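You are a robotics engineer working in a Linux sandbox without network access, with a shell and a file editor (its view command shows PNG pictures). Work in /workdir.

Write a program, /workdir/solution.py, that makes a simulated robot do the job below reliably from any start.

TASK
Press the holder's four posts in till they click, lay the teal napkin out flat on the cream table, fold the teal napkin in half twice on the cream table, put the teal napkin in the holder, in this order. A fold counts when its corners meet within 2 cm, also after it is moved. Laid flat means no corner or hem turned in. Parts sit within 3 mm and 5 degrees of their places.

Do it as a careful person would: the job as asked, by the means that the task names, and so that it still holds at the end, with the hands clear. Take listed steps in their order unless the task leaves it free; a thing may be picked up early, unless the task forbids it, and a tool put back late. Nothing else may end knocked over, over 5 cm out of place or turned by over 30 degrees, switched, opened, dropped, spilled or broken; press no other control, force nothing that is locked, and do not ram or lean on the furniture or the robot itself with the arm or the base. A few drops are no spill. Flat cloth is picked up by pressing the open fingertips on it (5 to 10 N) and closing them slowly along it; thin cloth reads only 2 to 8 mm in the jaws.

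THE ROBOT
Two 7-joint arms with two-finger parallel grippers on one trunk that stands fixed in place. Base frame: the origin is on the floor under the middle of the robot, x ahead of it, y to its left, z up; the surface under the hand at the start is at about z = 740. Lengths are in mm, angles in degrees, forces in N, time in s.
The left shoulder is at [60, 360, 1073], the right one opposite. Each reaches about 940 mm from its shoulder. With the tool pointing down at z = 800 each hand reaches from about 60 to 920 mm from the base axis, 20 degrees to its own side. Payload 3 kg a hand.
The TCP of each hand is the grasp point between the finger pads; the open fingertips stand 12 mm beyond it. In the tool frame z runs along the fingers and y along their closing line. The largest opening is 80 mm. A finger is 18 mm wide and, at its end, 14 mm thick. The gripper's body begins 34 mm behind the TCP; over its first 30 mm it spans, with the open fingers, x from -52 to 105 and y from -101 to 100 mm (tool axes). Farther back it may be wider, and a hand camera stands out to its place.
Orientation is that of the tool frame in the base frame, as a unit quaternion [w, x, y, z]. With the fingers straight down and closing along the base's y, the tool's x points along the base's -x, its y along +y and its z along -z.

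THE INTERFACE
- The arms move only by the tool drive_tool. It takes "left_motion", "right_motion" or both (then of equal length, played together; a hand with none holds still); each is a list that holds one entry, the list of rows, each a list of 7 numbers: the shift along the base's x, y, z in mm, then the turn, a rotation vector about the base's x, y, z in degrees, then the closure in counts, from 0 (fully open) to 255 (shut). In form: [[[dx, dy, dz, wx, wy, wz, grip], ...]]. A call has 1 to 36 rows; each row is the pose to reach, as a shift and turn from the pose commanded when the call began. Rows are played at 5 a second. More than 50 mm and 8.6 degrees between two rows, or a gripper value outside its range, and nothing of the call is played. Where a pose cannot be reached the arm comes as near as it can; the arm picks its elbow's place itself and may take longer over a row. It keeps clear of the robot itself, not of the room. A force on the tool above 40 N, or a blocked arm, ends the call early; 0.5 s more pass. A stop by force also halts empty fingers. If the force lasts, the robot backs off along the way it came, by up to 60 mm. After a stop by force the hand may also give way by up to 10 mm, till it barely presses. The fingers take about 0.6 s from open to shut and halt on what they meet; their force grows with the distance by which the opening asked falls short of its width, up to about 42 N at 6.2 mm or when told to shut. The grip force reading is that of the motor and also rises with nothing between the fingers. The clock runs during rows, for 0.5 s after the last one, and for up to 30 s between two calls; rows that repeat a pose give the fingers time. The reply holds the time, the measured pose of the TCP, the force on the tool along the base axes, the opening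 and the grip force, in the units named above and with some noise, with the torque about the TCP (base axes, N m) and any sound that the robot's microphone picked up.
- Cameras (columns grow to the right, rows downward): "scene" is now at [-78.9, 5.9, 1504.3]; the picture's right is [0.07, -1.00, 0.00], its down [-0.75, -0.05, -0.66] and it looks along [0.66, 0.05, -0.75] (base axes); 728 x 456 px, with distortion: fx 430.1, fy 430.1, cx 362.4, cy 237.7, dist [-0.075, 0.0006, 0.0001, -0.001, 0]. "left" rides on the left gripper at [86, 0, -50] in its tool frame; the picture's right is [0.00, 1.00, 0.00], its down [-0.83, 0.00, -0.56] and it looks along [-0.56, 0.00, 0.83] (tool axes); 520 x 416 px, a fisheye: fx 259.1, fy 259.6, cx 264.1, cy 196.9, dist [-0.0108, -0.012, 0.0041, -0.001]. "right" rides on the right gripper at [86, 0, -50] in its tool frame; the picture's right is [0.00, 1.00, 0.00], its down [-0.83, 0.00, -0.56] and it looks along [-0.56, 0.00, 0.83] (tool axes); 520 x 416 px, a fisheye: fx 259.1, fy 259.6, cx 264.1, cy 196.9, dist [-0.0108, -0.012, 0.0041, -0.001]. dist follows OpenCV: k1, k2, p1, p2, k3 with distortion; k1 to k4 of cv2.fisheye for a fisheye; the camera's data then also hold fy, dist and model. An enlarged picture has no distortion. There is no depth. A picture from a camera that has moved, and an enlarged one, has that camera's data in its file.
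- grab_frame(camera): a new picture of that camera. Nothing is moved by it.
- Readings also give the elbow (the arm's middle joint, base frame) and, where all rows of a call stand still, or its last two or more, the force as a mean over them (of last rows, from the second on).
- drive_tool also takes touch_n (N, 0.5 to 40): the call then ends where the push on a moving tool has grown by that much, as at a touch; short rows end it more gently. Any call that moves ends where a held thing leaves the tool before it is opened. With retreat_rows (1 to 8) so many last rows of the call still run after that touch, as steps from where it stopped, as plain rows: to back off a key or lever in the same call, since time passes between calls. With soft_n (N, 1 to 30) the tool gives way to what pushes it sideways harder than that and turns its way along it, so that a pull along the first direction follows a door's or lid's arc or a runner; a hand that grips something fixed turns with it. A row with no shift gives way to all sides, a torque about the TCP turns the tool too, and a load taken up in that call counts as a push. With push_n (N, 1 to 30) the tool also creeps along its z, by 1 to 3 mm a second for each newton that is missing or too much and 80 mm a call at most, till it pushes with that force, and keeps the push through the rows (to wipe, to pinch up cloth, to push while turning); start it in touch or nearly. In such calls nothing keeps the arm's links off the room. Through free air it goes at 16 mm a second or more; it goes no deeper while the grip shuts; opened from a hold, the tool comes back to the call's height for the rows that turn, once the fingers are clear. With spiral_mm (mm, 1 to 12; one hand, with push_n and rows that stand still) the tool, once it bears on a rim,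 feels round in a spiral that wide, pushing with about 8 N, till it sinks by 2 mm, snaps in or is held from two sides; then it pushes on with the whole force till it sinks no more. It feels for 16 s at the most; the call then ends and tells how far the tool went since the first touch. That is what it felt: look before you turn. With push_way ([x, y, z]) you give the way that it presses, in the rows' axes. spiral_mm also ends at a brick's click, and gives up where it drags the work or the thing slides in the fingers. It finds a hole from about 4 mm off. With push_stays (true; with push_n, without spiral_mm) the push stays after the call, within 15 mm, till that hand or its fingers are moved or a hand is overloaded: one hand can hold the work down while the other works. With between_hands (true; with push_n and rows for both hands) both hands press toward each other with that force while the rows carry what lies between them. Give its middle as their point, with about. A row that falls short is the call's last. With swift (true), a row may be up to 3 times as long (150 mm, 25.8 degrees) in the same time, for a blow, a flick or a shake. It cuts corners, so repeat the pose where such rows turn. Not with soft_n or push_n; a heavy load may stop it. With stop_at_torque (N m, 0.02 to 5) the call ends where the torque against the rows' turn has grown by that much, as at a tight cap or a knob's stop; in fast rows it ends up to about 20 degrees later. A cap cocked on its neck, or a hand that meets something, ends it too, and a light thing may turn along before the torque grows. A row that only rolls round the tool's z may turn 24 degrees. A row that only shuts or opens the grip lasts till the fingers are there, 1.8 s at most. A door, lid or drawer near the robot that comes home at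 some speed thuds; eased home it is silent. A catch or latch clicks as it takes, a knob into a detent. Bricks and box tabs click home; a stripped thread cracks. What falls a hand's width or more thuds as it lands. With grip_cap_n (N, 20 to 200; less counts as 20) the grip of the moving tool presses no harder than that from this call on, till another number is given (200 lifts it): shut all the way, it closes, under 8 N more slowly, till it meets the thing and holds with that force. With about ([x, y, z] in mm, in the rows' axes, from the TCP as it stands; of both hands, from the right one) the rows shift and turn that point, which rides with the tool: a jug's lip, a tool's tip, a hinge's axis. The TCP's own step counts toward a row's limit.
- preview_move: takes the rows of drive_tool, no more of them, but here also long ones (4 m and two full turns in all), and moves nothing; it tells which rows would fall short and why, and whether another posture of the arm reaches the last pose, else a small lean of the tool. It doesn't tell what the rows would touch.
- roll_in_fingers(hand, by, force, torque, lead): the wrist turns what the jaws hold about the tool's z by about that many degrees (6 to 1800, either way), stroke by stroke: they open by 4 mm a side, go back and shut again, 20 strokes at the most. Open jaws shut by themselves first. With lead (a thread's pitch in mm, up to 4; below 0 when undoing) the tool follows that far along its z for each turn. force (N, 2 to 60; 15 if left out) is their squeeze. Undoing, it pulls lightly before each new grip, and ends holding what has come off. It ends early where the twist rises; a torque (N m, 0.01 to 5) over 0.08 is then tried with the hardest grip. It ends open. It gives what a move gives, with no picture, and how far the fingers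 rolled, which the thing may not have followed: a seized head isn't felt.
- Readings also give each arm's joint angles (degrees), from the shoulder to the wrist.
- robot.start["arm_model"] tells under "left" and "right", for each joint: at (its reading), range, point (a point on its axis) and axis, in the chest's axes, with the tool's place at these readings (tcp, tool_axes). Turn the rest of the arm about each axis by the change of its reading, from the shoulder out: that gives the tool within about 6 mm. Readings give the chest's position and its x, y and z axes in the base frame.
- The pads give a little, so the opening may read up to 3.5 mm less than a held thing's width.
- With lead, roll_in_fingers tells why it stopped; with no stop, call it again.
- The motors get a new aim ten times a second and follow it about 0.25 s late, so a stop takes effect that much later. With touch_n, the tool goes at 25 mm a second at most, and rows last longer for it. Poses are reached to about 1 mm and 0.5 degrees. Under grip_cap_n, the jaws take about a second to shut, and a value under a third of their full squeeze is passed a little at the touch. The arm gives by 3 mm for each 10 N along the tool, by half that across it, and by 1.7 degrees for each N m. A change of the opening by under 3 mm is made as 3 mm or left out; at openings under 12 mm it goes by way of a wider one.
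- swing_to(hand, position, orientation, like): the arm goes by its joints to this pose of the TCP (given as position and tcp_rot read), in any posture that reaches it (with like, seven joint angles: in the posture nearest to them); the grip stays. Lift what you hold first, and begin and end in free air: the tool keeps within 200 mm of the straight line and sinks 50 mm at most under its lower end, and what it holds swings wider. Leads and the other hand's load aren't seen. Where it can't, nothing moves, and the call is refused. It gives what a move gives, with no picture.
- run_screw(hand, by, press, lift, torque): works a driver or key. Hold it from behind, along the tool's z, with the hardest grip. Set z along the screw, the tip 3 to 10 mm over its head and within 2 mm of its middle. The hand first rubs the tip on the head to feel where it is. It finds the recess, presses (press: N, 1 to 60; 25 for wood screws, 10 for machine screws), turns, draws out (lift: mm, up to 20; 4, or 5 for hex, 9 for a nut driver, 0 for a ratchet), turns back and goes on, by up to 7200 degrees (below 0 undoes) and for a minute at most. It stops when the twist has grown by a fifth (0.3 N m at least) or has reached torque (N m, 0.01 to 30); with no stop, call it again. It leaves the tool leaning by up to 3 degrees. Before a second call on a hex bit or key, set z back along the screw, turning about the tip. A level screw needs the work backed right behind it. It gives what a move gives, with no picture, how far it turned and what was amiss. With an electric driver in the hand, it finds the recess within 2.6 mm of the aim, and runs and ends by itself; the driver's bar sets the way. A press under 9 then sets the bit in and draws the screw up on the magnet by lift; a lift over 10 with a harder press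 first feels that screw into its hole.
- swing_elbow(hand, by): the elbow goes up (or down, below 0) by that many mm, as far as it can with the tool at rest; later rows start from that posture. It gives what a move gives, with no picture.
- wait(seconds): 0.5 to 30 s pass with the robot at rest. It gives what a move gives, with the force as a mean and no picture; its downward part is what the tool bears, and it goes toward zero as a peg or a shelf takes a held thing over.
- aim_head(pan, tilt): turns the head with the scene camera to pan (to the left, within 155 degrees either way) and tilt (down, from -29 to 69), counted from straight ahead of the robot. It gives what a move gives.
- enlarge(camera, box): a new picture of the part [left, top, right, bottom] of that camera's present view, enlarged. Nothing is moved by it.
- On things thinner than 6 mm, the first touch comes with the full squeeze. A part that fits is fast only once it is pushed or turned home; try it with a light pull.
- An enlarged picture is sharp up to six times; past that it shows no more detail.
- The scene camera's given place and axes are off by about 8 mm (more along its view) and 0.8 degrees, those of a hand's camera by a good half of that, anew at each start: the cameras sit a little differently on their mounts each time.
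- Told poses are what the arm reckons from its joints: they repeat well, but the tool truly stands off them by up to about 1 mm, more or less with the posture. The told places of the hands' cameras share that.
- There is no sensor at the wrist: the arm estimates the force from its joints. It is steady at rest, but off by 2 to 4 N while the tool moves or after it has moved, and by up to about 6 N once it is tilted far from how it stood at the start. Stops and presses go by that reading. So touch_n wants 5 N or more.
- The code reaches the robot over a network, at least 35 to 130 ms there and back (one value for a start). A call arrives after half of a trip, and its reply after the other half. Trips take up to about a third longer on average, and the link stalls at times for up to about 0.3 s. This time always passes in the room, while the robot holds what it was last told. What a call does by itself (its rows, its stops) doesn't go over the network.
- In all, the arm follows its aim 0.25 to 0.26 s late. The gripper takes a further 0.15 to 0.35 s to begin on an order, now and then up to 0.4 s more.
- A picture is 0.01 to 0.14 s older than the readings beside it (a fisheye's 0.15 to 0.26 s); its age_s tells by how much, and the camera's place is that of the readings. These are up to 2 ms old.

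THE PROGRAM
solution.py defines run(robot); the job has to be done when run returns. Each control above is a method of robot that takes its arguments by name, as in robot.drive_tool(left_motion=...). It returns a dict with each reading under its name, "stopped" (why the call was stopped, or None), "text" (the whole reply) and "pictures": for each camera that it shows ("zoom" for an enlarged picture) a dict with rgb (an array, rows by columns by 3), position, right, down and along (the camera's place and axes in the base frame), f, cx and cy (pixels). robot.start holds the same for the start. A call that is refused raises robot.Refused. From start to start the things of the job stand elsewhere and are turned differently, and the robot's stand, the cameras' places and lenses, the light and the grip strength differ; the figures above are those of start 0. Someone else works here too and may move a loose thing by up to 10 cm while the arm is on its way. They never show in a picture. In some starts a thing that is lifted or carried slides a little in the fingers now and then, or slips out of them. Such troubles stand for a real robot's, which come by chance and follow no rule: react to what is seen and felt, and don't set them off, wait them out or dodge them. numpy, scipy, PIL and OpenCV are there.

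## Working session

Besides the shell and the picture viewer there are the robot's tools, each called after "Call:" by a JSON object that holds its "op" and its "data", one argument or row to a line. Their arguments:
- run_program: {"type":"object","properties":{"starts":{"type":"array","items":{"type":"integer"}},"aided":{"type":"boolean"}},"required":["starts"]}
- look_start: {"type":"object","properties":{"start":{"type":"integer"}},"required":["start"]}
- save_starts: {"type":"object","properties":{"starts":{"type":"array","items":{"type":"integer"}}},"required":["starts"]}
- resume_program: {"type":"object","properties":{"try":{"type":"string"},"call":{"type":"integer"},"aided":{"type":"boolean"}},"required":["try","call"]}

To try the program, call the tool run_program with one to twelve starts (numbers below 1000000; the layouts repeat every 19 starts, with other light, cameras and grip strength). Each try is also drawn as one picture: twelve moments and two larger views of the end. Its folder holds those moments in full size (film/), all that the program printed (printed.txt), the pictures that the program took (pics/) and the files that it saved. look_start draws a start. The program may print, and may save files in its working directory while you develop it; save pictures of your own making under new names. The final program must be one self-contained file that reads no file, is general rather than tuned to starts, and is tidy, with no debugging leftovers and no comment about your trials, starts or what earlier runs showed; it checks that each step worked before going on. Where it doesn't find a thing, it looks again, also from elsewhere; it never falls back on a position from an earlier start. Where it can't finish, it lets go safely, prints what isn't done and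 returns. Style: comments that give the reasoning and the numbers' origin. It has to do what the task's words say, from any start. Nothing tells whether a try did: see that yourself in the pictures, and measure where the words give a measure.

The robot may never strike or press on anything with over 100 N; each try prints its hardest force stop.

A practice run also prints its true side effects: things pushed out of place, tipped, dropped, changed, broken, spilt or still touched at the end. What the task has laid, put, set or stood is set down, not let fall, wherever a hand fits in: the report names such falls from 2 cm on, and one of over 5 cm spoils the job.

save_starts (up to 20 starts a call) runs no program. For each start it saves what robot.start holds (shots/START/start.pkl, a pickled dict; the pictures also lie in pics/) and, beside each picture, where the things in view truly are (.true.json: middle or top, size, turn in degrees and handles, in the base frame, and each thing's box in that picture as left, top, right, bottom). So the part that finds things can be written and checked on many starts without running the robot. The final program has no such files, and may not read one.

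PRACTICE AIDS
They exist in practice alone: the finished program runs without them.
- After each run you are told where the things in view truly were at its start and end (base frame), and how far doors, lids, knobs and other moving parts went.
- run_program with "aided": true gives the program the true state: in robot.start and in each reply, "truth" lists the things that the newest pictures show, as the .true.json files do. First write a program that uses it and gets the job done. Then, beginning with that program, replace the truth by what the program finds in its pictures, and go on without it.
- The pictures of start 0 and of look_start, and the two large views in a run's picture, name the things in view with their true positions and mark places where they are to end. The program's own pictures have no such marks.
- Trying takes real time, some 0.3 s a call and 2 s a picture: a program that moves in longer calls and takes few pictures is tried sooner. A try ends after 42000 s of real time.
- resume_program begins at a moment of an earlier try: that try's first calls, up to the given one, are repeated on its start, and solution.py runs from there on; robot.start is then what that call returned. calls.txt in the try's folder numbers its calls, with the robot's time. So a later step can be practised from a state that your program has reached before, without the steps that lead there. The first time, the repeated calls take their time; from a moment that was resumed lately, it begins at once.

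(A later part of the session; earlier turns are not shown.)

View /workdir/v/a.png

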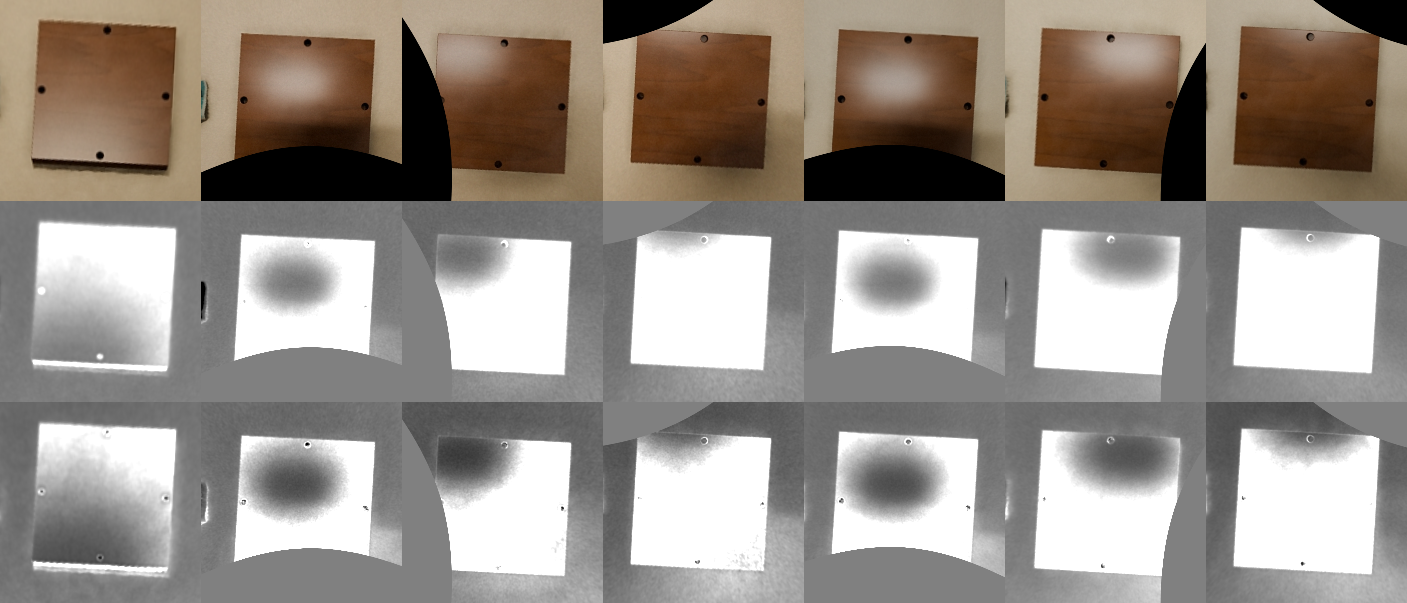

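```bash
cd /workdir && ls && ls src runs && cat src/build.py && cat src/a_core.py
```

```text
pics
runs
shots
solution.py
src
start0
v
runs:
002_start1
003_start0
004_start0
005_start18
005_start5
005_start9
006_start0
006_start17
006_start18
006_start2
006_start24
006_start7
007_start0
007_start18
007_start24
007_start7
008_start7
009_start0
009_start18
009_start5
009_start7

src:
a_core.py
b_vision.py
base0.py
build.py
c_room.py
d_posts.py
dev.py
layouts.py
sheet.py
x1.py
x2.py
z1.py
import sys,glob,re
# usage: build.py main_file [final]
parts=sorted(glob.glob('/workdir/src/[a-y]_*.py'))+[f'/workdir/src/{sys.argv[1]}']
final=len(sys.argv)>2
out=[]
for p in parts:
    t=open(p).read()
    if final:
        t=re.sub(r'(?ms)^[ ]*# DEV<\n.*?^[ ]*# DEV>\n','',t)
        t=''.join(l for l in t.splitlines(True) if '# DEV' not in l)
    out.append(t.strip('\n')+'\n')
src='\n\n'.join(out)
src=re.sub(r'\n{4,}','\n\n\n',src)
compile(src,'solution.py','exec')
open('/workdir/solution.py','w').write(src)
print(len(src.splitlines()),'lines')
import math

import cv2
import numpy as np
from scipy import ndimage, optimize
from scipy.spatial.transform import Rotation
import time, pickle, json  # DEV
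np.set_printoptions(precision=1, suppress=True, linewidth=200)  # DEV
def log(*a): open("log.txt", "a").write(" ".join(str(x) for x in a) + "\n")  # DEV

# Lengths are in mm, angles in degrees, forces in N; places are in the base frame.

# ---- The robot, from its description ----
HANDS = ("left", "right")
OTHER = {"left": "right", "right": "left"}
SIDE = {"left": 1.0, "right": -1.0}
SHOULDER = {"left": np.array([60.0, 360.0, 1073.0]), "right": np.array([60.0, -360.0, 1073.0])}
DOWN = np.diag([-1.0, 1.0, -1.0])   # fingers down, hand camera toward the robot
UP = np.array([0.0, 0.0, 1.0])
FULL_OPEN = 80.0
TIP = 12.0                          # the fingertips stand this far beyond the TCP
WRIST_BACK, WRIST_OFF = 207.0, 88.0  # the wrist's middle from the TCP (arm model)
ARM_MAX, ARM_MIN = 690.0, 245.0     # shoulder to wrist: 719 stretched, 225 folded, less a margin
ROLL_RANGE = {"left": (-195.0, 105.0), "right": (-105.0, 195.0)}  # last joint, less 14 degrees
MAX_ROWS = 36

TABLE_Z = 740.0


class Trouble(Exception):
    """A step has failed in a way that trying again does not mend."""


# ---- Geometry ----

def unit(v):
    v = np.asarray(v, float)
    return v / max(np.linalg.norm(v), 1e-9)


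def heading(deg):
    """The level unit vector at that angle from the base's x."""
    return np.array([math.cos(math.radians(deg)), math.sin(math.radians(deg))])


def angle_of(v):
    return math.degrees(math.atan2(v[1], v[0]))


def wrap(deg, period=360.0):
    return (deg + period / 2) % period - period / 2


def left_of(v):
    return np.array([-v[1], v[0]])


def at(xy, z):
    return np.array([xy[0], xy[1], z], float)


def dist(a, b):
    return float(np.linalg.norm(np.asarray(a, float) - np.asarray(b, float)))


def placed(points, pose):
    """Points of a thing's own plane in the base frame; its pose is (x, y, angle)."""
    u = heading(pose[2])
    return np.asarray(pose[:2]) + np.asarray(points, float) @ np.array([u, left_of(u)])


def rectangle(length, width):
    return np.array([[-1, -1], [1, -1], [1, 1], [-1, 1]]) * [length / 2, width / 2]


class Pose:
    """A tool pose: the TCP, a yaw about the vertical and a lean.

    At yaw 0 the hand camera looks along +x and the jaws close along y. The
    lean is a level vector: the fingers point that way by its length in degrees.
    Blending these numbers never winds the wrist the long way round.
    """

    def __init__(self, p, yaw=0.0, lean=(0.0, 0.0)):
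        self.p, self.yaw, self.lean = np.array(p, float), float(yaw), np.array(lean, float)

    @property
    def rot(self):
        swing = Rotation.from_rotvec([self.lean[1], -self.lean[0], 0.0], degrees=True)
        return (swing * Rotation.from_euler("z", self.yaw, degrees=True)).as_matrix() @ DOWN

    def moved(self, shift):
        return Pose(self.p + shift, self.yaw, self.lean)

    def at_height(self, z):
        return Pose(at(self.p, z), self.yaw, self.lean)

    def blend(self, other, t):
        return Pose(self.p + t * (other.p - self.p), self.yaw + t * (other.yaw - self.yaw),
                    self.lean + t * (other.lean - self.lean))
    def __repr__(self): return f"<{self.p} yaw {self.yaw:.0f} lean {self.lean}>"  # DEV


def bearing(hand, p):
    """The direction from that hand's shoulder to a place."""
    return angle_of(np.asarray(p)[:2] - SHOULDER[hand][:2])


def wrist_of(hand, pose):
    z = pose.rot[:, 2]
    flange = pose.p - WRIST_BACK * z
    # The wrist's middle lies beside the tool's axis, toward the forearm, which comes from above.
    back = SHOULDER[hand] + 150.0 * UP - flange
    return flange + WRIST_OFF * unit(back - (back @ z) * z)


def stretch(hand, pose):
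    return dist(wrist_of(hand, pose), SHOULDER[hand])


def reaches(hand, pose):
    low, high = ROLL_RANGE[hand]
    return ARM_MIN <= stretch(hand, pose) <= ARM_MAX and low <= pose.yaw - bearing(hand, pose.p) <= high


# ---- Cameras ----

class View:
    """A picture with its camera's place, corrected by a mount error (turn, shift in its axes)."""

    def __init__(self, picture, error=np.zeros(6)):
        self.picture, self.rgb = picture, picture["rgb"]
        told = np.array([picture["right"], picture["down"], picture["along"]], float).T
        told = Rotation.from_matrix(told).as_matrix()
        self.axes = told @ Rotation.from_rotvec(error[:3], degrees=True).as_matrix()
        self.eye = np.asarray(picture["position"], float) + told @ error[3:]
        self.focal = np.array([picture["f"], picture.get("fy", picture["f"])])
        self.middle = np.array([picture["cx"], picture["cy"]])
        self.size = np.array(self.rgb.shape[1::-1])

    def project(self, points):
        """The pixels of points (any shape ending in 3)."""
        c = (np.asarray(points, float) - self.eye) @ self.axes
        k, model = self.picture.get("dist"), self.picture.get("model")
        if model == "fisheye":
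            r = np.maximum(np.hypot(c[..., 0], c[..., 1]), 1e-9)
            t = np.arctan2(r, c[..., 2])
            bent = t * (1 + k[0] * t ** 2 + k[1] * t ** 4 + k[2] * t ** 6 + k[3] * t ** 8)
            xy = c[..., :2] * (np.where(t < 1.5, bent, 9.0) / r)[..., None]
        else:
            xy = c[..., :2] / np.maximum(c[..., 2:], 1.0)
            if model == "radial":
                x, y = np.clip(xy[..., 0], -1.5, 1.5), np.clip(xy[..., 1], -1.5, 1.5)
                r2 = x * x + y * y
                gain = 1 + k[0] * r2 + k[1] * r2 ** 2 + k[4] * r2 ** 3
                xy = np.stack([x * gain + 2 * k[2] * x * y + k[3] * (r2 + 2 * x * x),
                               y * gain + k[2] * (r2 + 2 * y * y) + 2 * k[3] * x * y], -1)
        return xy * self.focal + self.middle

    def rays(self, pixels):
        """Unit directions in the base frame through pixels (n by 2)."""
        xy = (np.asarray(pixels, float).reshape(-1, 1, 2) - self.middle) / self.focal
        k, model = self.picture.get("dist"), self.picture.get("model")
        if model == "fisheye":
            xy = cv2.fisheye.undistortPoints(xy, np.eye(3), np.asarray(k, float))
        elif model == "radial":
            xy = cv2.undistortPoints(xy, np.eye(3), np.asarray(k, float))
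        d = np.c_[xy.reshape(-1, 2), np.ones(len(xy))] @ self.axes.T
        return d / np.linalg.norm(d, axis=1, keepdims=True)

    def on_level(self, pixels, z):
        """Where the rays through pixels meet the level plane at height z (n by 2)."""
        d = self.rays(pixels)
        return (self.eye + d * ((z - self.eye[2]) / np.minimum(d[:, 2], -1e-3))[:, None])[:, :2]

    def sample(self, points, image=None):
        """The picture's values at points (rows by columns by 3); 0 outside the picture."""
        uv = self.project(points).astype(np.float32)
        return cv2.remap(self.rgb if image is None else image, uv[..., 0], uv[..., 1], cv2.INTER_LINEAR)


class Chart:
    """A level map seen from above, with x up and y to the left, `step` mm to a cell."""

    def __init__(self, centre, half, step):
        self.step = step
        self.origin = np.asarray(centre[:2], float) + half
        self.shape = tuple(np.round(np.ones(2) * 2 * half / step).astype(int) + 1)

    def places(self, cells):
        return self.origin - np.asarray(cells, float)[..., ::-1] * self.step

    def cells(self, places):
        """(column, row) of places."""
        return ((self.origin - np.asarray(places, float)[..., :2]) / self.step)[..., ::-1]

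    def grid(self, z):
        rows, cols = np.indices(self.shape)
        return np.dstack([self.places(np.dstack([cols, rows])), np.full(self.shape, float(z))])

    def mask(self, polygon):
        out = np.zeros(self.shape, np.uint8)
        cv2.fillPoly(out, [np.round(self.cells(polygon) * 16).astype(np.int32)], 1, shift=4)
        return out > 0


# ---- The robot's calls ----

class Rig:
    """Keeps the latest readings and turns poses into rows."""

    def __init__(self, robot):
        self.robot = robot
        self.now = dict(robot.start)
        self.opening = {h: self.width(h) if self.width(h) > 16 else 0.0 for h in HANDS}
        self.mount = {c: np.zeros(6) for c in ("scene",) + HANDS}
        self.scene_picture = None

    def note(self, reply):
        self.now.update(reply)
        return reply

    def width(self, hand):
        return self.now[hand + "_width"]

    def force(self, hand):
        return np.array(self.now[hand + "_wrist_force"], float)

    def rot(self, hand):
        w, x, y, z = self.now[hand + "_tcp_rot"]
        return Rotation.from_quat([x, y, z, w]).as_matrix()

    def pose(self, hand):
        rot, p = self.rot(hand), self.now[hand + "_position"]
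        z = rot[:, 2]
        lean = unit(z[:2]) * math.degrees(math.acos(np.clip(-z[2], -1, 1)))
        yaw = angle_of((Pose(p, 0.0, lean).rot @ DOWN).T @ -rot[:, 0])
        middle = bearing(hand, p) + np.mean(ROLL_RANGE[hand])
        return Pose(p, middle + wrap(yaw - middle), lean)

    def play(self, rows, **options):
        """Plays {hand: [(pose or None for 'stay', opening), ...]}; a stop ends it."""
        count = len(next(iter(rows.values())))
        base = {h: (self.pose(h).p, self.rot(h)) for h in rows}
        for first in range(0, count, MAX_ROWS):
            motions = {}
            for hand, steps in rows.items():
                p0, rot0 = base[hand]
                out = []
                for pose, opening in steps[first:first + MAX_ROWS]:
                    p, rot = (p0, rot0) if pose is None else (pose.p, pose.rot)
                    turn = Rotation.from_matrix(rot @ rot0.T).as_rotvec(degrees=True)
                    out.append([*map(float, p - p0), *map(float, turn),
                                int(round(255 * (1 - opening / FULL_OPEN)))])
                base[hand], self.opening[hand] = (p, rot), opening
                motions[hand + "_motion"] = [out]
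            reply = self.note(self.robot.drive_tool(**motions, **options))
            if reply["stopped"]:
                log("      stop:", reply["stopped"][:110], {h: self.pose(h) for h in rows})  # DEV
                break
        return reply

    def follow(self, ways, speed=200.0, opening=None, rest=0, **options):
        """Takes the hands through {hand: [poses]} together, starting and ending gently."""
        ways = {h: [self.pose(h)] + list(w) for h, w in ways.items()}
        legs = len(next(iter(ways.values()))) - 1
        # Each leg's length in rows: five rows a second, at most 45 mm and 7.5 degrees a row.
        spans = [max(max(dist(w[i].p, w[i + 1].p) / min(speed / 5, 45.0),
                         math.hypot(w[i + 1].yaw - w[i].yaw, dist(w[i].lean, w[i + 1].lean)) / 7.0, 1e-3)
                     for w in ways.values()) for i in range(legs)]
        marks = np.r_[0.0, np.cumsum(spans)]
        count = math.ceil(marks[-1]) + (1 if marks[-1] > 1.5 else 0)
        steps = np.ones(count)
        steps[[0, -1]] = 0.5
        times = np.interp(np.cumsum(steps) / steps.sum() * marks[-1], marks, np.arange(legs + 1))
        rows = {}
        for hand, way in ways.items():
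            gap = self.opening[hand] if opening is None else opening
            poses = [way[min(int(t), legs - 1)].blend(way[min(int(t), legs - 1) + 1], t - min(int(t), legs - 1))
                     for t in times]
            rows[hand] = [(pose, gap) for pose in poses + poses[-1:] * rest]
        return self.play(rows, **options)

    def go(self, goals, **options):
        return self.follow({h: [pose] for h, pose in goals.items()}, **options)

    def set_jaws(self, hands, opening, rows=1, rest=2, **options):
        """Takes the jaws to that opening in so many rows, with the hands at rest."""
        return self.play({h: [(None, w) for w in np.linspace(self.opening[h], opening, rows + 1)[1:]]
                          + [(None, opening)] * rest for h in hands}, **options)

    def wait(self, seconds):
        return self.note(self.robot.wait(seconds=seconds))

    def look(self, camera):
        picture = self.note(self.robot.grab_frame(camera=camera))["pictures"][camera]
        return View(picture, self.mount[camera])
# DEV<


def devtruth(rig, name):
    t = rig.now.get("truth") or []
    t = t["things"] if isinstance(t, dict) else t
    return [(x.get("centre"), x.get("tilt"), x.get("yaw")) if "own_corners" not in x else (np.array(x["own_corners"]).astype(int).tolist(), x["lies_open"], x["top_z"]) for x in t if x["name"] == name]
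# DEV>
```

```bash
cd /workdir && cat src/b_vision.py
```

```text
# ---- The things, as measured on them ----
TABLE_SIZE = (690.0, 990.0)
HOLDER_SIDE, HOLDER_Z = 270.0, 758.0
HOLES = 121.0 * np.array([[1, 0], [0, 1], [-1, 0], [0, -1]])   # one in the middle of each side
HOLE_RADIUS = 7.3
BLOCK_SIZE, BLOCK_Z = (200.0, 40.0), 758.0
SEATS = np.array([[-75.0, 0], [-25, 0], [25, 0], [75, 0]])     # the posts' places in the block
POST_RADIUS, POST_LENGTH, POST_FOOT_Z = 7.0, 69.0, 744.0       # block and holder take 14 mm of it
POST_TOP_Z = POST_FOOT_Z + POST_LENGTH
# What the description gives for the cameras' mount errors: degrees, then mm.
MOUNT_SPREAD = {"scene": np.repeat([0.8, 8.0], 3), "left": np.repeat([0.5, 5.0], 3),
                "right": np.repeat([0.5, 5.0], 3)}


# ---- Finding the rigid things ----

def tints(view, cream=np.zeros(3), blur=0.7):
    """Log red/green, log green/blue and log brightness, each less the table's own value.

    Ratios hardly change in shadow, and taking the table as zero removes a camera's
    colour cast. In the first, teal is under -0.3, beech near 0.17, the holder near 0.35.
    """
    logs = np.log(cv2.GaussianBlur(view.rgb.astype(np.float32), (0, 0), blur) + 4.0)
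    out = np.dstack([logs[..., 0] - logs[..., 1], logs[..., 1] - logs[..., 2], logs[..., 1]])
    return (out - cream).astype(np.float32)


def seen(view, points, margin=4):
    """Which points fall into the picture; a hand camera's own fingers and dark rim are left out."""
    uv = view.project(points)
    inside = np.all((uv > margin) & (uv < view.size - margin), axis=-1)
    if view.picture.get("model") == "fisheye":
        xy = (uv - view.middle) / view.focal
        # The fingertips begin 0.25 rad under the axis; the lens is dark beyond 1.05 rad.
        inside &= (xy[..., 1] < 0.24) & (np.linalg.norm(xy, axis=-1) < 1.0)
    return inside


def cream_of(view, area):
    """The table's tints in this camera: it fills most of that area, so the median is its own."""
    chart = Chart(np.mean(area, 0), 500.0, 8.0)
    grid = chart.grid(TABLE_Z)
    return np.median(view.sample(grid, tints(view))[chart.mask(area) & seen(view, grid)], axis=0)


def best_rectangle(chart, score, size, angles, rim=0.0):
    """The pose at which a rectangle covers the most score, and its mean score there.

    With a rim, the score in a band that wide round it counts against it.
    """
    best = (-np.inf, None)
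    half = math.ceil((math.hypot(*size) / 2 + 1.5 * rim) / chart.step) * chart.step
    stencil = Chart((0, 0), half, chart.step)
    for angle in angles:
        inner = stencil.mask(placed(rectangle(*size), (0, 0, angle)))
        band = stencil.mask(placed(rectangle(size[0] + 2 * rim, size[1] + 2 * rim), (0, 0, angle))) & ~inner
        kernel = inner / inner.sum() - band / max(band.sum(), 1)
        fit = cv2.filter2D(score.astype(np.float32), -1, kernel.astype(np.float32), borderType=cv2.BORDER_CONSTANT)
        _, value, _, cell = cv2.minMaxLoc(fit)
        if value > best[0]:
            best = (value, np.array([*chart.places(cell), angle]))
    return best[1], best[0]


def find_table(view, cream):
    chart = Chart((680.0, 50.0), np.array([560.0, 680.0]), 4.0)
    t = view.sample(chart.grid(TABLE_Z), tints(view, cream, 1.2))
    # The walls are yellower by 0.3, the counter is bluer by 0.12, the table's front is darker.
    top = (np.abs(t[..., 0]) < 0.06) & (t[..., 1] > -0.075) & (t[..., 1] < 0.12) & (t[..., 2] > -0.3)
    pose, share = best_rectangle(chart, top, TABLE_SIZE, np.arange(-8.0, 8.1, 1.0))
    return pose if share > 0.5 else None


def find_holder(view, cream, table):
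    chart = Chart(table, np.array([370.0, 520.0]), 3.0)
    grid = chart.grid(HOLDER_Z - 5)
    t = view.sample(grid, tints(view, cream))
    wood = (t[..., 0] > 0.1) & (t[..., 2] < -0.25) & chart.mask(placed(rectangle(*TABLE_SIZE), table))
    pose, share = best_rectangle(chart, wood & seen(view, grid), (HOLDER_SIDE,) * 2, np.arange(-45.0, 45.0, 2.0), 20.0)
    return pose if share > 0.4 else None


def find_hole(view, guess, reach):
    """The middle of the dark hole within `reach` of a guess, or None."""
    if not seen(view, at(guess, HOLDER_Z), 12):
        return None
    chart = Chart(guess, reach + 15.0, 0.5)
    light = np.log(view.sample(chart.grid(HOLDER_Z)).astype(np.float32).mean(2) + 6.0)
    radius = np.hypot(*(np.indices((51, 51)) - 25)) * chart.step
    disc, ring = radius < HOLE_RADIUS - 1, (radius > HOLE_RADIUS + 1.5) & (radius < 12.5)
    contrast = cv2.filter2D(light, -1, (ring / ring.sum() - disc / disc.sum()).astype(np.float32))
    contrast[np.linalg.norm(chart.grid(0)[..., :2] - guess[:2], axis=-1) > reach] = 0
    _, value, _, cell = cv2.minMaxLoc(contrast)
    if value < 0.25:
        return None
    # The rim is where it gets lighter outward; a circle through it is not misled by a shiny bottom.
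    spokes = np.array([heading(a) for a in range(0, 360, 12)])
    steps = np.arange(3.0, 11.6, 0.25)
    rays = chart.places(cell) + spokes[:, None] * steps[:, None]
    profile = view.sample(np.dstack([rays, np.full(rays.shape[:2], HOLDER_Z)]), view.rgb.astype(np.float32)).mean(2)
    rim = rays[np.arange(len(spokes)), ndimage.gaussian_filter1d(profile, 3.0, order=1, mode="nearest").argmax(1)]
    fit = optimize.least_squares(lambda c: np.linalg.norm(rim - c[:2], axis=1) - c[2],
                                 [*chart.places(cell), HOLE_RADIUS], loss="cauchy", f_scale=0.4)
    return fit.x[:2] if abs(fit.x[2] - HOLE_RADIUS) < 1.3 and np.median(np.abs(fit.fun)) < 0.7 else None


def holes_in(view, holder, reach):
    """{number: place} of the holes that this view shows."""
    found = {k: find_hole(view, guess, reach) for k, guess in enumerate(placed(HOLES, holder))}
    return {k: place for k, place in found.items() if place is not None}


def pose_through(model, places, guess):
    """The pose that lays a thing's own points on these places; one point keeps the guessed angle."""
    model, places = np.array(model), np.array(places)
    return optimize.least_squares(lambda q: np.r_[(placed(model, q) - places).ravel(), 0.01 * (q[2] - guess[2])],
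                                  guess).x


def fit_mounts(sightings, holder):
    """The cameras' mount errors and the holder's pose from (camera, picture, hole, pixel) sightings."""
    cameras = sorted({s[0] for s in sightings})

    def misfit(x):
        holes = placed(HOLES, x[:3])
        errors = {c: x[3 + 6 * i:9 + 6 * i] for i, c in enumerate(cameras)}
        # The told poses are good to about 0.7 mm, which weighs the holes against the spreads.
        out = [(View(picture, errors[c]).on_level(pixel, HOLDER_Z)[0] - holes[k]) / 0.7
               for c, picture, k, pixel in sightings]
        return np.concatenate(out + [errors[c] / MOUNT_SPREAD[c] for c in cameras])

    fit = optimize.least_squares(misfit, np.r_[holder, np.zeros(6 * len(cameras))], loss="soft_l1", f_scale=2.0)
    log("   mounts", {c: fit.x[3 + 6 * i:9 + 6 * i] for i, c in enumerate(cameras)}, "rms", round(0.7 * np.sqrt(np.mean(fit.fun[:2 * len(sightings)] ** 2)), 2), "n", len(sightings), "holder", fit.x[:3])  # DEV
    return {c: fit.x[3 + 6 * i:9 + 6 * i] for i, c in enumerate(cameras)}, fit.x[:3]


def post_outline(view, foot, top):
    """The outline, in pixels, of a post from its flat foot to its round top."""
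    axis = unit(np.subtract(top, foot))
    across = unit(np.cross(axis, [0.3, 0.5, 0.8]))
    turns = np.linspace(0, 2 * np.pi, 16, endpoint=False)[:, None]
    ring = np.cos(turns) * across + np.sin(turns) * np.cross(axis, across)
    ball = top - POST_RADIUS * axis
    points = [foot + POST_RADIUS * ring] + [ball + POST_RADIUS * (math.cos(a) * ring + math.sin(a) * axis)
                                            for a in (0.0, 0.5, 1.0, 1.5)]
    return cv2.convexHull(view.project(np.vstack(points)).astype(np.float32))[:, 0]


def beech_map(view, cream):
    """How like beech each pixel is, 0 to 1. Shadows on the table are tinted too, but darker for it."""
    t = tints(view, cream)
    return np.clip((t[..., 0] + 0.5 * t[..., 1] + 0.22 * np.minimum(t[..., 2], 0)) / 0.2, 0, 1) * (t[..., 0] < 0.42)


def find_block(view, cream, table, holder):
    chart = Chart(table, np.array([360.0, 510.0]), 2.5)
    grid = chart.grid(BLOCK_Z - 6)
    free = chart.mask(placed(rectangle(TABLE_SIZE[0] - 8, TABLE_SIZE[1] - 8), table)) & seen(view, grid)
    free &= ~chart.mask(placed(rectangle(HOLDER_SIDE + 24, HOLDER_SIDE + 24), holder))
    score = view.sample(grid, beech_map(view, cream)) * free
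    pose, share = best_rectangle(chart, score, BLOCK_SIZE, np.arange(-90.0, 90.0, 3.0), 14.0)
    return pose if share > 0.35 else None


def box_edges(view, feature, pose, size, top_z, reach):
    """Points (place, side) of a flat box's outline, where the feature falls off outward."""
    corners = placed(rectangle(*size), pose)
    steps = np.arange(-reach, reach + 0.01, 0.25)
    found = []
    for side in range(4):
        a, b = corners[side], corners[(side + 1) % 4]
        out = -left_of(unit(b - a))
        # Where the camera sees the side face, the outline is that face's lower edge.
        z = TABLE_Z if (view.eye[:2] - a) @ out > 0 else top_z
        count = int(dist(a, b) / 4)
        feet = a + np.linspace(0.08, 0.92, count)[:, None] * (b - a)
        lines = feet[:, None] + steps[:, None] * out
        lines = np.dstack([lines, np.full(lines.shape[:2], z)])
        fall = -ndimage.gaussian_filter1d(view.sample(lines, feature), 3.0, order=1, mode="nearest")
        fall = ndimage.uniform_filter1d(fall, 3, axis=0)
        for row, i in enumerate(fall.argmax(1)):
            if 0 < i < len(steps) - 1 and fall[row, i] > 0.012 and seen(view, lines[row, i]):
                found.append((lines[row, i, :2], side))
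    return found


def refine_block(view, cream, pose):
    """The block's pose from its outline in a close view, or None if the outline isn't there."""
    feature = beech_map(view, cream)
    for reach in (12.0, 5.0, 3.0):
        edges = box_edges(view, feature, pose, BLOCK_SIZE, BLOCK_Z, reach)
        if len(edges) < 40:
            return None
        points, sides = np.array([e[0] for e in edges]), np.array([e[1] for e in edges])
        halves = np.where(sides % 2 == 0, BLOCK_SIZE[1], BLOCK_SIZE[0]) / 2

        def misfit(q):
            outward = np.array([heading(q[2] - 90 + 90 * s) for s in range(4)])[sides]
            return np.sum((points - q[:2]) * outward, axis=1) - halves

        fit = optimize.least_squares(misfit, pose, loss="cauchy", f_scale=0.6)
        pose = fit.x
    on_line = np.abs(fit.fun) < 1.2
    log("   block", pose, "inliers", [int(on_line[sides == s].sum()) for s in range(4)], "of", len(edges), "bias", [round(float(np.median(fit.fun[sides == s])), 1) for s in range(4) if (sides == s).any()])  # DEV
    return pose if on_line.sum() >= 35 and on_line[sides % 2 == 1].sum() >= 3 else None
```

```bash
cd /workdir && cat src/c_room.py src/d_posts.py src/z1.py; cat src/dev.py src/sheet.py
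```

```text
# ---- The work place ----

PARK = {"left": Pose([430.0, 380.0, 1250.0]), "right": Pose([430.0, -330.0, 1250.0])}  # out of the head's view
TRAVEL_Z = 890.0    # a carried post's foot then clears the other posts and the crumpled napkin (about 830)
# The hand's body with its camera, and the wrist above it (tool axes), from the robot's description.
HAND_BODY = np.array([[x, y, z] for x, y in ((-40, -101), (-40, 101), (40, 101), (110, 25), (110, -25), (40, -101))
                      for z in (-34, -100)] + [[-55, 0, -200], [55, 0, -200], [0, 55, -200], [0, -55, -200]], float)


class Room:
    """What is known of the table and the rigid things on it, and safe ways round them."""

    def __init__(self, robot):
        self.rig = Rig(robot)
        self.cream = {}
        self.table = self.holder = self.block = None
        self.seated = set()     # the holder's holes that have their posts

    # -- moving --

    def wall_gap(self, pose):
        """How far the hand stays inside the table's left, far and right edges, where walls and counter stand."""
        body = pose.p + HAND_BODY @ pose.rot.T
        u = heading(self.table[2])
        own = (body[:, :2] - self.table[:2]) @ np.array([u, left_of(u)]).T
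        return min(TABLE_SIZE[0] / 2 - own[:, 0].max(), TABLE_SIZE[1] / 2 - np.abs(own[:, 1]).max())

    def upright(self, hand, p, yaws=None, prefer=None):
        """A fingers-down pose at p, as near the preferred yaw as reach and walls allow, or None."""
        prefer = bearing(hand, p) if prefer is None else prefer
        poses = [Pose(p, yaw) for yaw in (prefer + np.arange(-180, 181, 5) if yaws is None else yaws)]
        poses = [pose for pose in poses if reaches(hand, pose) and self.wall_gap(pose) > -10]
        return min(poses, key=lambda pose: abs(pose.yaw - prefer) - 4 * min(self.wall_gap(pose), 10), default=None)

    def travel(self, hand, goal, height=TRAVEL_Z, **options):
        """Up, across and down to a pose. False if the hand was stopped or fell short."""
        start = self.rig.pose(hand)
        way = [goal]
        if goal.p[2] < height:
            way.insert(0, goal.at_height(height))
        if start.p[2] < height - 3:
            way.insert(0, start.at_height(height))
        if dist(start.p[:2], goal.p[:2]) < 25 and abs(start.yaw - goal.yaw) < 10:
            way = [goal]
        reply = self.rig.follow({hand: way}, **options)
        self.mind_elbow(hand)
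        return not reply["stopped"] and dist(self.rig.pose(hand).p, goal.p) < 8

    def mind_elbow(self, hand):
        """Brings the elbow back over the arm's line when it has wandered: the wall is close on the left."""
        across = left_of(heading(bearing(hand, self.rig.pose(hand).p)))
        off = (np.array(self.rig.now[hand + "_elbow"][:2]) - SHOULDER[hand][:2]) @ across
        if abs(off) > 90:
            self.rig.note(self.rig.robot.swing_elbow(hand=hand, by=100))
            log("   elbow", hand, round(off), "->", self.rig.now[hand + "_elbow"], self.rig.now[hand + "_joint angles"])  # DEV

    def park(self, hands=HANDS, **options):
        ways = {}
        for hand in hands:
            start = self.rig.pose(hand)
            if dist(start.p, PARK[hand].p) > 10:
                ways[hand] = [start.at_height(max(start.p[2], TRAVEL_Z + 40)), PARK[hand]]
        if ways:
            self.rig.follow(ways, **options)
        for hand in ways:
            self.mind_elbow(hand)

    def settle(self, hand, goal):
        """Takes out the millimetre or two by which a long move ends off its goal."""
        for _ in range(2):
            if dist(self.rig.pose(hand).p, goal.p) > 0.7:
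                self.rig.go({hand: goal}, rest=1)

    # -- looking --

    def look(self, camera):
        view = self.rig.look(camera)
        if camera not in self.cream:
            # Before the table is found: the part ahead of the robot that any table it works at covers.
            area = (placed(rectangle(450, 750), (675, 75, 0)) if self.table is None
                    else placed(rectangle(*TABLE_SIZE), self.table))
            self.cream[camera] = cream_of(view, area)
        return view

    def find_things(self):
        """Table, holder and block from the head's camera, turning the head if one is missing."""
        for pan, tilt in ((8, 44), (20, 52), (-8, 52), (8, 36)):
            if dist(self.rig.now["head pan, tilt"], (pan, tilt)) > 1:
                self.rig.note(self.rig.robot.aim_head(pan=pan, tilt=tilt))
            view, cream = self.look("scene"), self.cream["scene"]
            table = find_table(view, cream)
            holder = None if table is None else find_holder(view, cream, table)
            block = None if holder is None else find_block(view, cream, table, holder)
            if block is not None:
                self.table, self.holder, self.block = table, holder, block
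                return view
        raise Trouble("the table, the holder or the posts' block was not found")

    def survey(self):
        """Finds the things, and the cameras' mount errors from the holder's holes seen from several sides."""
        self.park()
        scene = self.find_things()
        sightings = []

        def sight(camera, view):
            holder = find_holder(view, self.cream[camera], self.table)
            if holder is not None:
                holder[2] = self.holder[2] + wrap(holder[2] - self.holder[2], 90)
                if dist(holder[:2], self.holder[:2]) < 60:
                    sightings.extend((camera, view.picture, k, view.project(at(place, HOLDER_Z)))
                                     for k, place in holes_in(view, holder, 22.0).items())

        sight("scene", scene)
        for hand in HANDS:
            away = heading(bearing(hand, self.holder))
            short = max(0.0, dist(self.holder[:2], SHOULDER[hand][:2]) - 720)
            spot = self.holder[:2] - away * short
            spot[1] = max(spot[1], self.table[1] - TABLE_SIZE[1] / 2 + 150)
            for turn, z in ((40, 950), (-35, 1000), (-115, 1000)):
                self.travel(hand, Pose(at(spot, z), angle_of(away) + turn * SIDE[hand], away * min(short / 8, 15)), rest=1)
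                sight(hand, self.look(hand))
            self.park([hand])
        if min(sum(s[0] == hand for s in sightings) for hand in HANDS) < 4:
            return False
        mounts, holder = fit_mounts(sightings, self.holder)
        self.rig.mount.update(mounts)
        self.find_things()
        if dist(holder[:2], self.holder[:2]) < 8:
            self.holder = holder
        return True

    def refind_holder(self):
        """The holder's pose anew from the head, with its holes keeping their numbers."""
        self.park()
        holder = find_holder(self.look("scene"), self.cream["scene"], self.table)
        if holder is None:
            raise Trouble("the holder is no longer to be seen")
        holder[2] = self.holder[2] + wrap(holder[2] - self.holder[2], 90)
        self.holder = holder

    def sight_block(self):
        """The block's exact pose from close by; if it has been moved, the head finds it again."""
        for _ in range(3):
            spot = at(self.block, 915.0)
            spot[1] = min(spot[1], self.table[1] + TABLE_SIZE[1] / 2 - 115)
            spot[:2] = within_reach("left", spot, 750.0)
            along = wrap(self.block[2], 180)
            pose = self.upright("left", spot, prefer=along)
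            if pose is not None and self.travel("left", pose, rest=1):
                view, cream = self.look("left"), self.cream["left"]
                rough = find_block(view, cream, self.table, self.holder)
                if rough is not None:
                    rough[2] = self.block[2] + wrap(rough[2] - self.block[2], 180)
                    exact = refine_block(view, cream, rough)
                    near = dist(rough[:2], self.block[:2]) < 40
                    self.block = rough if exact is None else exact
                    if exact is not None and near:
                        return
                    continue
            self.park()
            rough = find_block(self.look("scene"), self.cream["scene"], self.table, self.holder)
            if rough is not None:
                rough[2] = self.block[2] + wrap(rough[2] - self.block[2], 180)
                self.block = rough
        raise Trouble("the posts' block could not be made out")

    def teal_on_table(self, view, camera, chart):
        """The chart's cells where this view shows the napkin."""
        teal = view.sample(chart.grid(TABLE_Z + 1), tints(view, self.cream[camera]))[..., 0] < -0.15
        return teal & seen(view, chart.grid(TABLE_Z)) & chart.mask(placed(rectangle(*TABLE_SIZE), self.table))

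    def free_table(self, chart):
        """The chart's cells of the table that the holder and the block leave free."""
        return (chart.mask(placed(rectangle(*TABLE_SIZE), self.table))
                & ~chart.mask(placed(rectangle(HOLDER_SIDE, HOLDER_SIDE), self.holder))
                & ~chart.mask(placed(rectangle(*BLOCK_SIZE), self.block)))


def within_reach(hand, p, radius):
    """The level place nearest to p that lies within that radius of the hand's shoulder."""
    out = np.asarray(p[:2]) - SHOULDER[hand][:2]
    return SHOULDER[hand][:2] + unit(out) * min(np.linalg.norm(out), radius)
# ---- Step 1: the posts ----

POST_HOLD = 41.0    # the TCP above a held post's foot: the post's top stays 6 mm under the palm
POST_JAWS = 32.0    # leaves 9 mm a side round a post


class Posts:
    """Takes the posts from their block and presses them into the holder."""

    def __init__(self, room):
        self.room, self.rig = room, room.rig
        self.in_block = list(range(4))

    def holds(self, hand):
        return abs(self.rig.width(hand) - 2 * POST_RADIUS) < 4.5

    def grasp(self, hand, pose):
        """Takes the upright post at that pose and lifts it clear."""
        self.room.travel(hand, pose.moved(45 * UP), opening=POST_JAWS)
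        self.room.settle(hand, pose.moved(45 * UP))
        if not self.rig.go({hand: pose}, touch_n=8)["stopped"]:
            self.room.settle(hand, pose)
            self.rig.set_jaws([hand], 0.0, rows=2)
        if not self.holds(hand):
            self.rig.set_jaws([hand], POST_JAWS)
        self.rig.go({hand: self.rig.pose(hand).moved(22 * UP)}, speed=50)
        self.rig.go({hand: self.rig.pose(hand).at_height(TRAVEL_Z)})
        log("  grasp", hand, pose, "w", self.rig.width(hand), "t", self.rig.now["time_s"])  # DEV
        return self.holds(hand)

    def take_from_block(self):
        self.room.sight_block()
        block = self.room.block
        seat = self.in_block[0]
        place = at(placed(SEATS[seat], block), POST_FOOT_Z + POST_HOLD)
        # Within 55 degrees of crosswise, the fingers pass between the neighbours.
        along = wrap(block[2], 180)
        pose = self.room.upright("left", place, along + np.arange(-55, 56, 5), along)
        if pose is None:
            raise Trouble("a post in the block is out of reach")
        if self.grasp("left", pose):
            self.in_block.remove(seat)
            return True
        self.in_block.append(self.in_block.pop(0))
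        return False

    def relay_spot(self):
        """Open table that both hands reach, where a post can stand while the hands change."""
        chart = Chart(self.room.table, np.array([360.0, 510.0]), 5.0)
        teal = self.room.teal_on_table(self.room.look("scene"), "scene", chart)
        space = ndimage.distance_transform_edt(self.room.free_table(chart) & ~teal) * chart.step
        places = chart.grid(0)[..., :2]
        for hand in HANDS:
            radius = np.linalg.norm(places - SHOULDER[hand][:2], axis=-1)
            space[(radius > 750) | (radius < 350)] = 0
        score = np.minimum(space, 80) - 0.02 * np.linalg.norm(places - self.room.holder[:2], axis=-1)
        return places[np.unravel_index(score.argmax(), score.shape)]

    def lower_to_touch(self, hand, pose):
        """Lowers the held post till its foot bears; it may have slid 30 mm down in the fingers."""
        return self.rig.go({hand: pose.moved(-18 * UP)}, touch_n=6)

    def stand(self, hand, spot):
        """Stands the held post on the table and leaves it."""
        pose = self.room.upright(hand, at(spot, TABLE_Z + POST_HOLD))
        if not self.room.travel(hand, pose.moved(34 * UP)) or not self.holds(hand):
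            return False
        self.room.settle(hand, pose.moved(34 * UP))
        self.lower_to_touch(hand, pose)
        self.rig.set_jaws([hand], 0.0, rest=3, push_n=4)
        log("  stand", self.rig.pose(hand), self.rig.force(hand))  # DEV
        self.rig.set_jaws([hand], POST_JAWS, rows=3)
        self.rig.go({hand: self.rig.pose(hand).at_height(TRAVEL_Z)}, speed=120)
        return True

    def insert(self, hand, hole):
        """Presses the held post into that hole; True once it has clicked."""
        for attempt in range(4):
            place = placed(HOLES[hole], self.room.holder)
            pose = self.room.upright(hand, at(place, HOLDER_Z + POST_HOLD))
            if pose is None:
                return False
            # From 15 mm back and 60 mm up, the camera sees the hole past the post's foot.
            self.room.travel(hand, pose.moved(at(-15 * heading(pose.yaw), 60)), rest=1)
            if not self.holds(hand):
                return False
            found = find_hole(self.room.look(hand), place, 12.0)
            log("  hole", hole, place, "seen", found, devtruth(self.rig, "beech post"))  # DEV
            if found is None:
                self.room.refind_holder()
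                continue
            pose = Pose(at(found, pose.p[2]), pose.yaw)
            self.rig.go({hand: pose.moved(34 * UP)}, rest=1)
            self.room.settle(hand, pose.moved(34 * UP))
            replies = [self.lower_to_touch(hand, pose)]
            log("  touch", self.rig.pose(hand), self.rig.force(hand), replies[-1].get("heard"))  # DEV
            replies.append(self.rig.set_jaws([hand], 0.0, push_n=30, spiral_mm=5 + 2 * attempt))
            log("  spiral", self.rig.pose(hand), replies[-1].get("heard"), [v for k, v in replies[-1].items() if "went" in k], "t", self.rig.now["time_s"])  # DEV
            if any("snap" in str(r.get("heard")) for r in replies):
                self.rig.set_jaws([hand], POST_JAWS)
                self.rig.go({hand: self.rig.pose(hand).at_height(TRAVEL_Z)})
                self.room.seated.add(hole)
                return True
            self.rig.go({hand: self.rig.pose(hand).moved(30 * UP)}, speed=50)
        return False

    def run(self):
        for _ in range(10):
            empty = [k for k in range(4) if k not in self.room.seated]
            if not empty:
                return
            hole = max(empty, key=lambda k: dist(placed(HOLES[k], self.room.holder), SHOULDER["left"][:2]))
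            direct = self.room.upright("left", at(placed(HOLES[hole], self.room.holder), 860.0)) is not None
            spot = None if direct else self.relay_spot()
            if not self.take_from_block():
                continue
            hand = "left"
            if not direct:
                if not self.stand("left", spot):
                    raise Trouble("lost a post")
                hand = "right"
                self.room.park(["left"])
                if not self.grasp(hand, self.room.upright(hand, at(spot, TABLE_Z + POST_HOLD + 2))):
                    raise Trouble("lost a post")
            if not self.insert(hand, hole):
                raise Trouble("lost a post")
            if hand == "right":
                self.room.park(["right"])
def run(robot):
    t0=time.time()
    room=Room(robot)
    try:
        log('survey',room.survey(),room.table,room.holder,room.block,room.rig.now['time_s'])
        Posts(room).run()
    except Trouble as e:
        print('trouble',e)
    room.park(); room.look('scene')
    print(room.seated, round(time.time()-t0))
import sys,glob,json,pickle,os
sys.path.insert(0,'/workdir/src')
import numpy as np, cv2
def load_mod():
    import types
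    m=types.ModuleType('sol')
    src='\n'.join(open(p).read() for p in sorted(glob.glob('/workdir/src/[a-y]_*.py')))
    open('/tmp/sol_dev.py','w').write(src)
    exec(compile(src,'/tmp/sol_dev.py','exec'),m.__dict__); m.log=lambda *a: (print(*a) if os.environ.get('V') else None)
    return m
def pic(path):
    path=path[:-4] if path.endswith('.png') else path
    p=json.load(open(path+'.json'))
    for k in ('position','right','down','along','dist'):
        if k in p: p[k]=np.array(p[k],float)
    p['rgb']=cv2.imread(path+'.png')[...,::-1].copy(); return p
def sheet(ims,cols,W=None,name='a'):
    out=[]
    for im in ims:
        im=np.asarray(im)
        if im.dtype==bool: im=im.astype(np.uint8)*255
        if im.ndim==2: im=np.dstack([im]*3)
        im=np.clip(im,0,255).astype(np.uint8)
        if W: im=cv2.resize(im,None,fx=W/im.shape[1],fy=W/im.shape[1],interpolation=cv2.INTER_AREA)
        out.append(im)
    H=max(i.shape[0] for i in out); Wd=max(i.shape[1] for i in out)
    o=np.zeros((H*((len(out)+cols-1)//cols),Wd*cols,3),np.uint8)
    for k,im in enumerate(out): o[k//cols*H:k//cols*H+im.shape[0],k%cols*Wd:k%cols*Wd+im.shape[1]]=im
    cv2.imwrite(f'/workdir/v/{name}.png',o[...,::-1])
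from layouts import layout, rect
import sys,glob,cv2,numpy as np,os
# usage: sheet.py runglob cols width [filters...]
run=sys.argv[1]; cols=int(sys.argv[2]); W=int(sys.argv[3]); flt=sys.argv[4:]
fs=[]
for d in sorted(glob.glob(f'/workdir/runs/{run}*') if '_start' not in run else glob.glob(f'/workdir/runs/{run}')):
    fs+=sorted(glob.glob(d+'/pics/*.png'))+sorted(f for f in glob.glob(d+'/*.png')+glob.glob(d+'/*/*.png')+glob.glob(d+'/*.jpg') if 'film' not in f and '/pics/' not in f)
fs=[f for f in fs if '/pics/000_' not in f]
def ok(f):
    b=os.path.basename(f)
    for x in flt:
        if '-' in x and x.replace('-','').isdigit():
            lo,hi=map(int,x.split('-')); n=b.split('_')[0]
            if n.isdigit() and lo<=int(n)<=hi and '/pics/' in f: return True
        elif x in b: return True
    return not flt
fs=[f for f in fs if ok(f)]
ims=[cv2.imread(f) for f in fs]
A=float(os.environ.get('A',.8))
H=max(int(i.shape[0]*min(W/i.shape[1],W*A/i.shape[0])) for i in ims)+1
out=[]
for f,im in zip(fs,ims):
    s=min(W/im.shape[1],W*A/im.shape[0]); im=cv2.resize(im,None,fx=s,fy=s,interpolation=cv2.INTER_AREA)
    if '/pics/' in f: im=np.clip(255*(im/255.)**.75,0,255).astype(np.uint8)
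    o=np.zeros((H,W,3),np.uint8); o[:im.shape[0],:im.shape[1]]=im[:H,:W]
    cv2.putText(o,f.split('/')[3].split('start')[-1]+':'+os.path.basename(f)[:-4],(3,14),0,.45,(0,255,255),1); out.append(o)
while len(out)%cols: out.append(out[0]*0)
cv2.imwrite('/workdir/v/a.png',np.vstack([np.hstack(out[k:k+cols]) for k in range(0,len(out),cols)]))
print(len(fs),'pictures')
```

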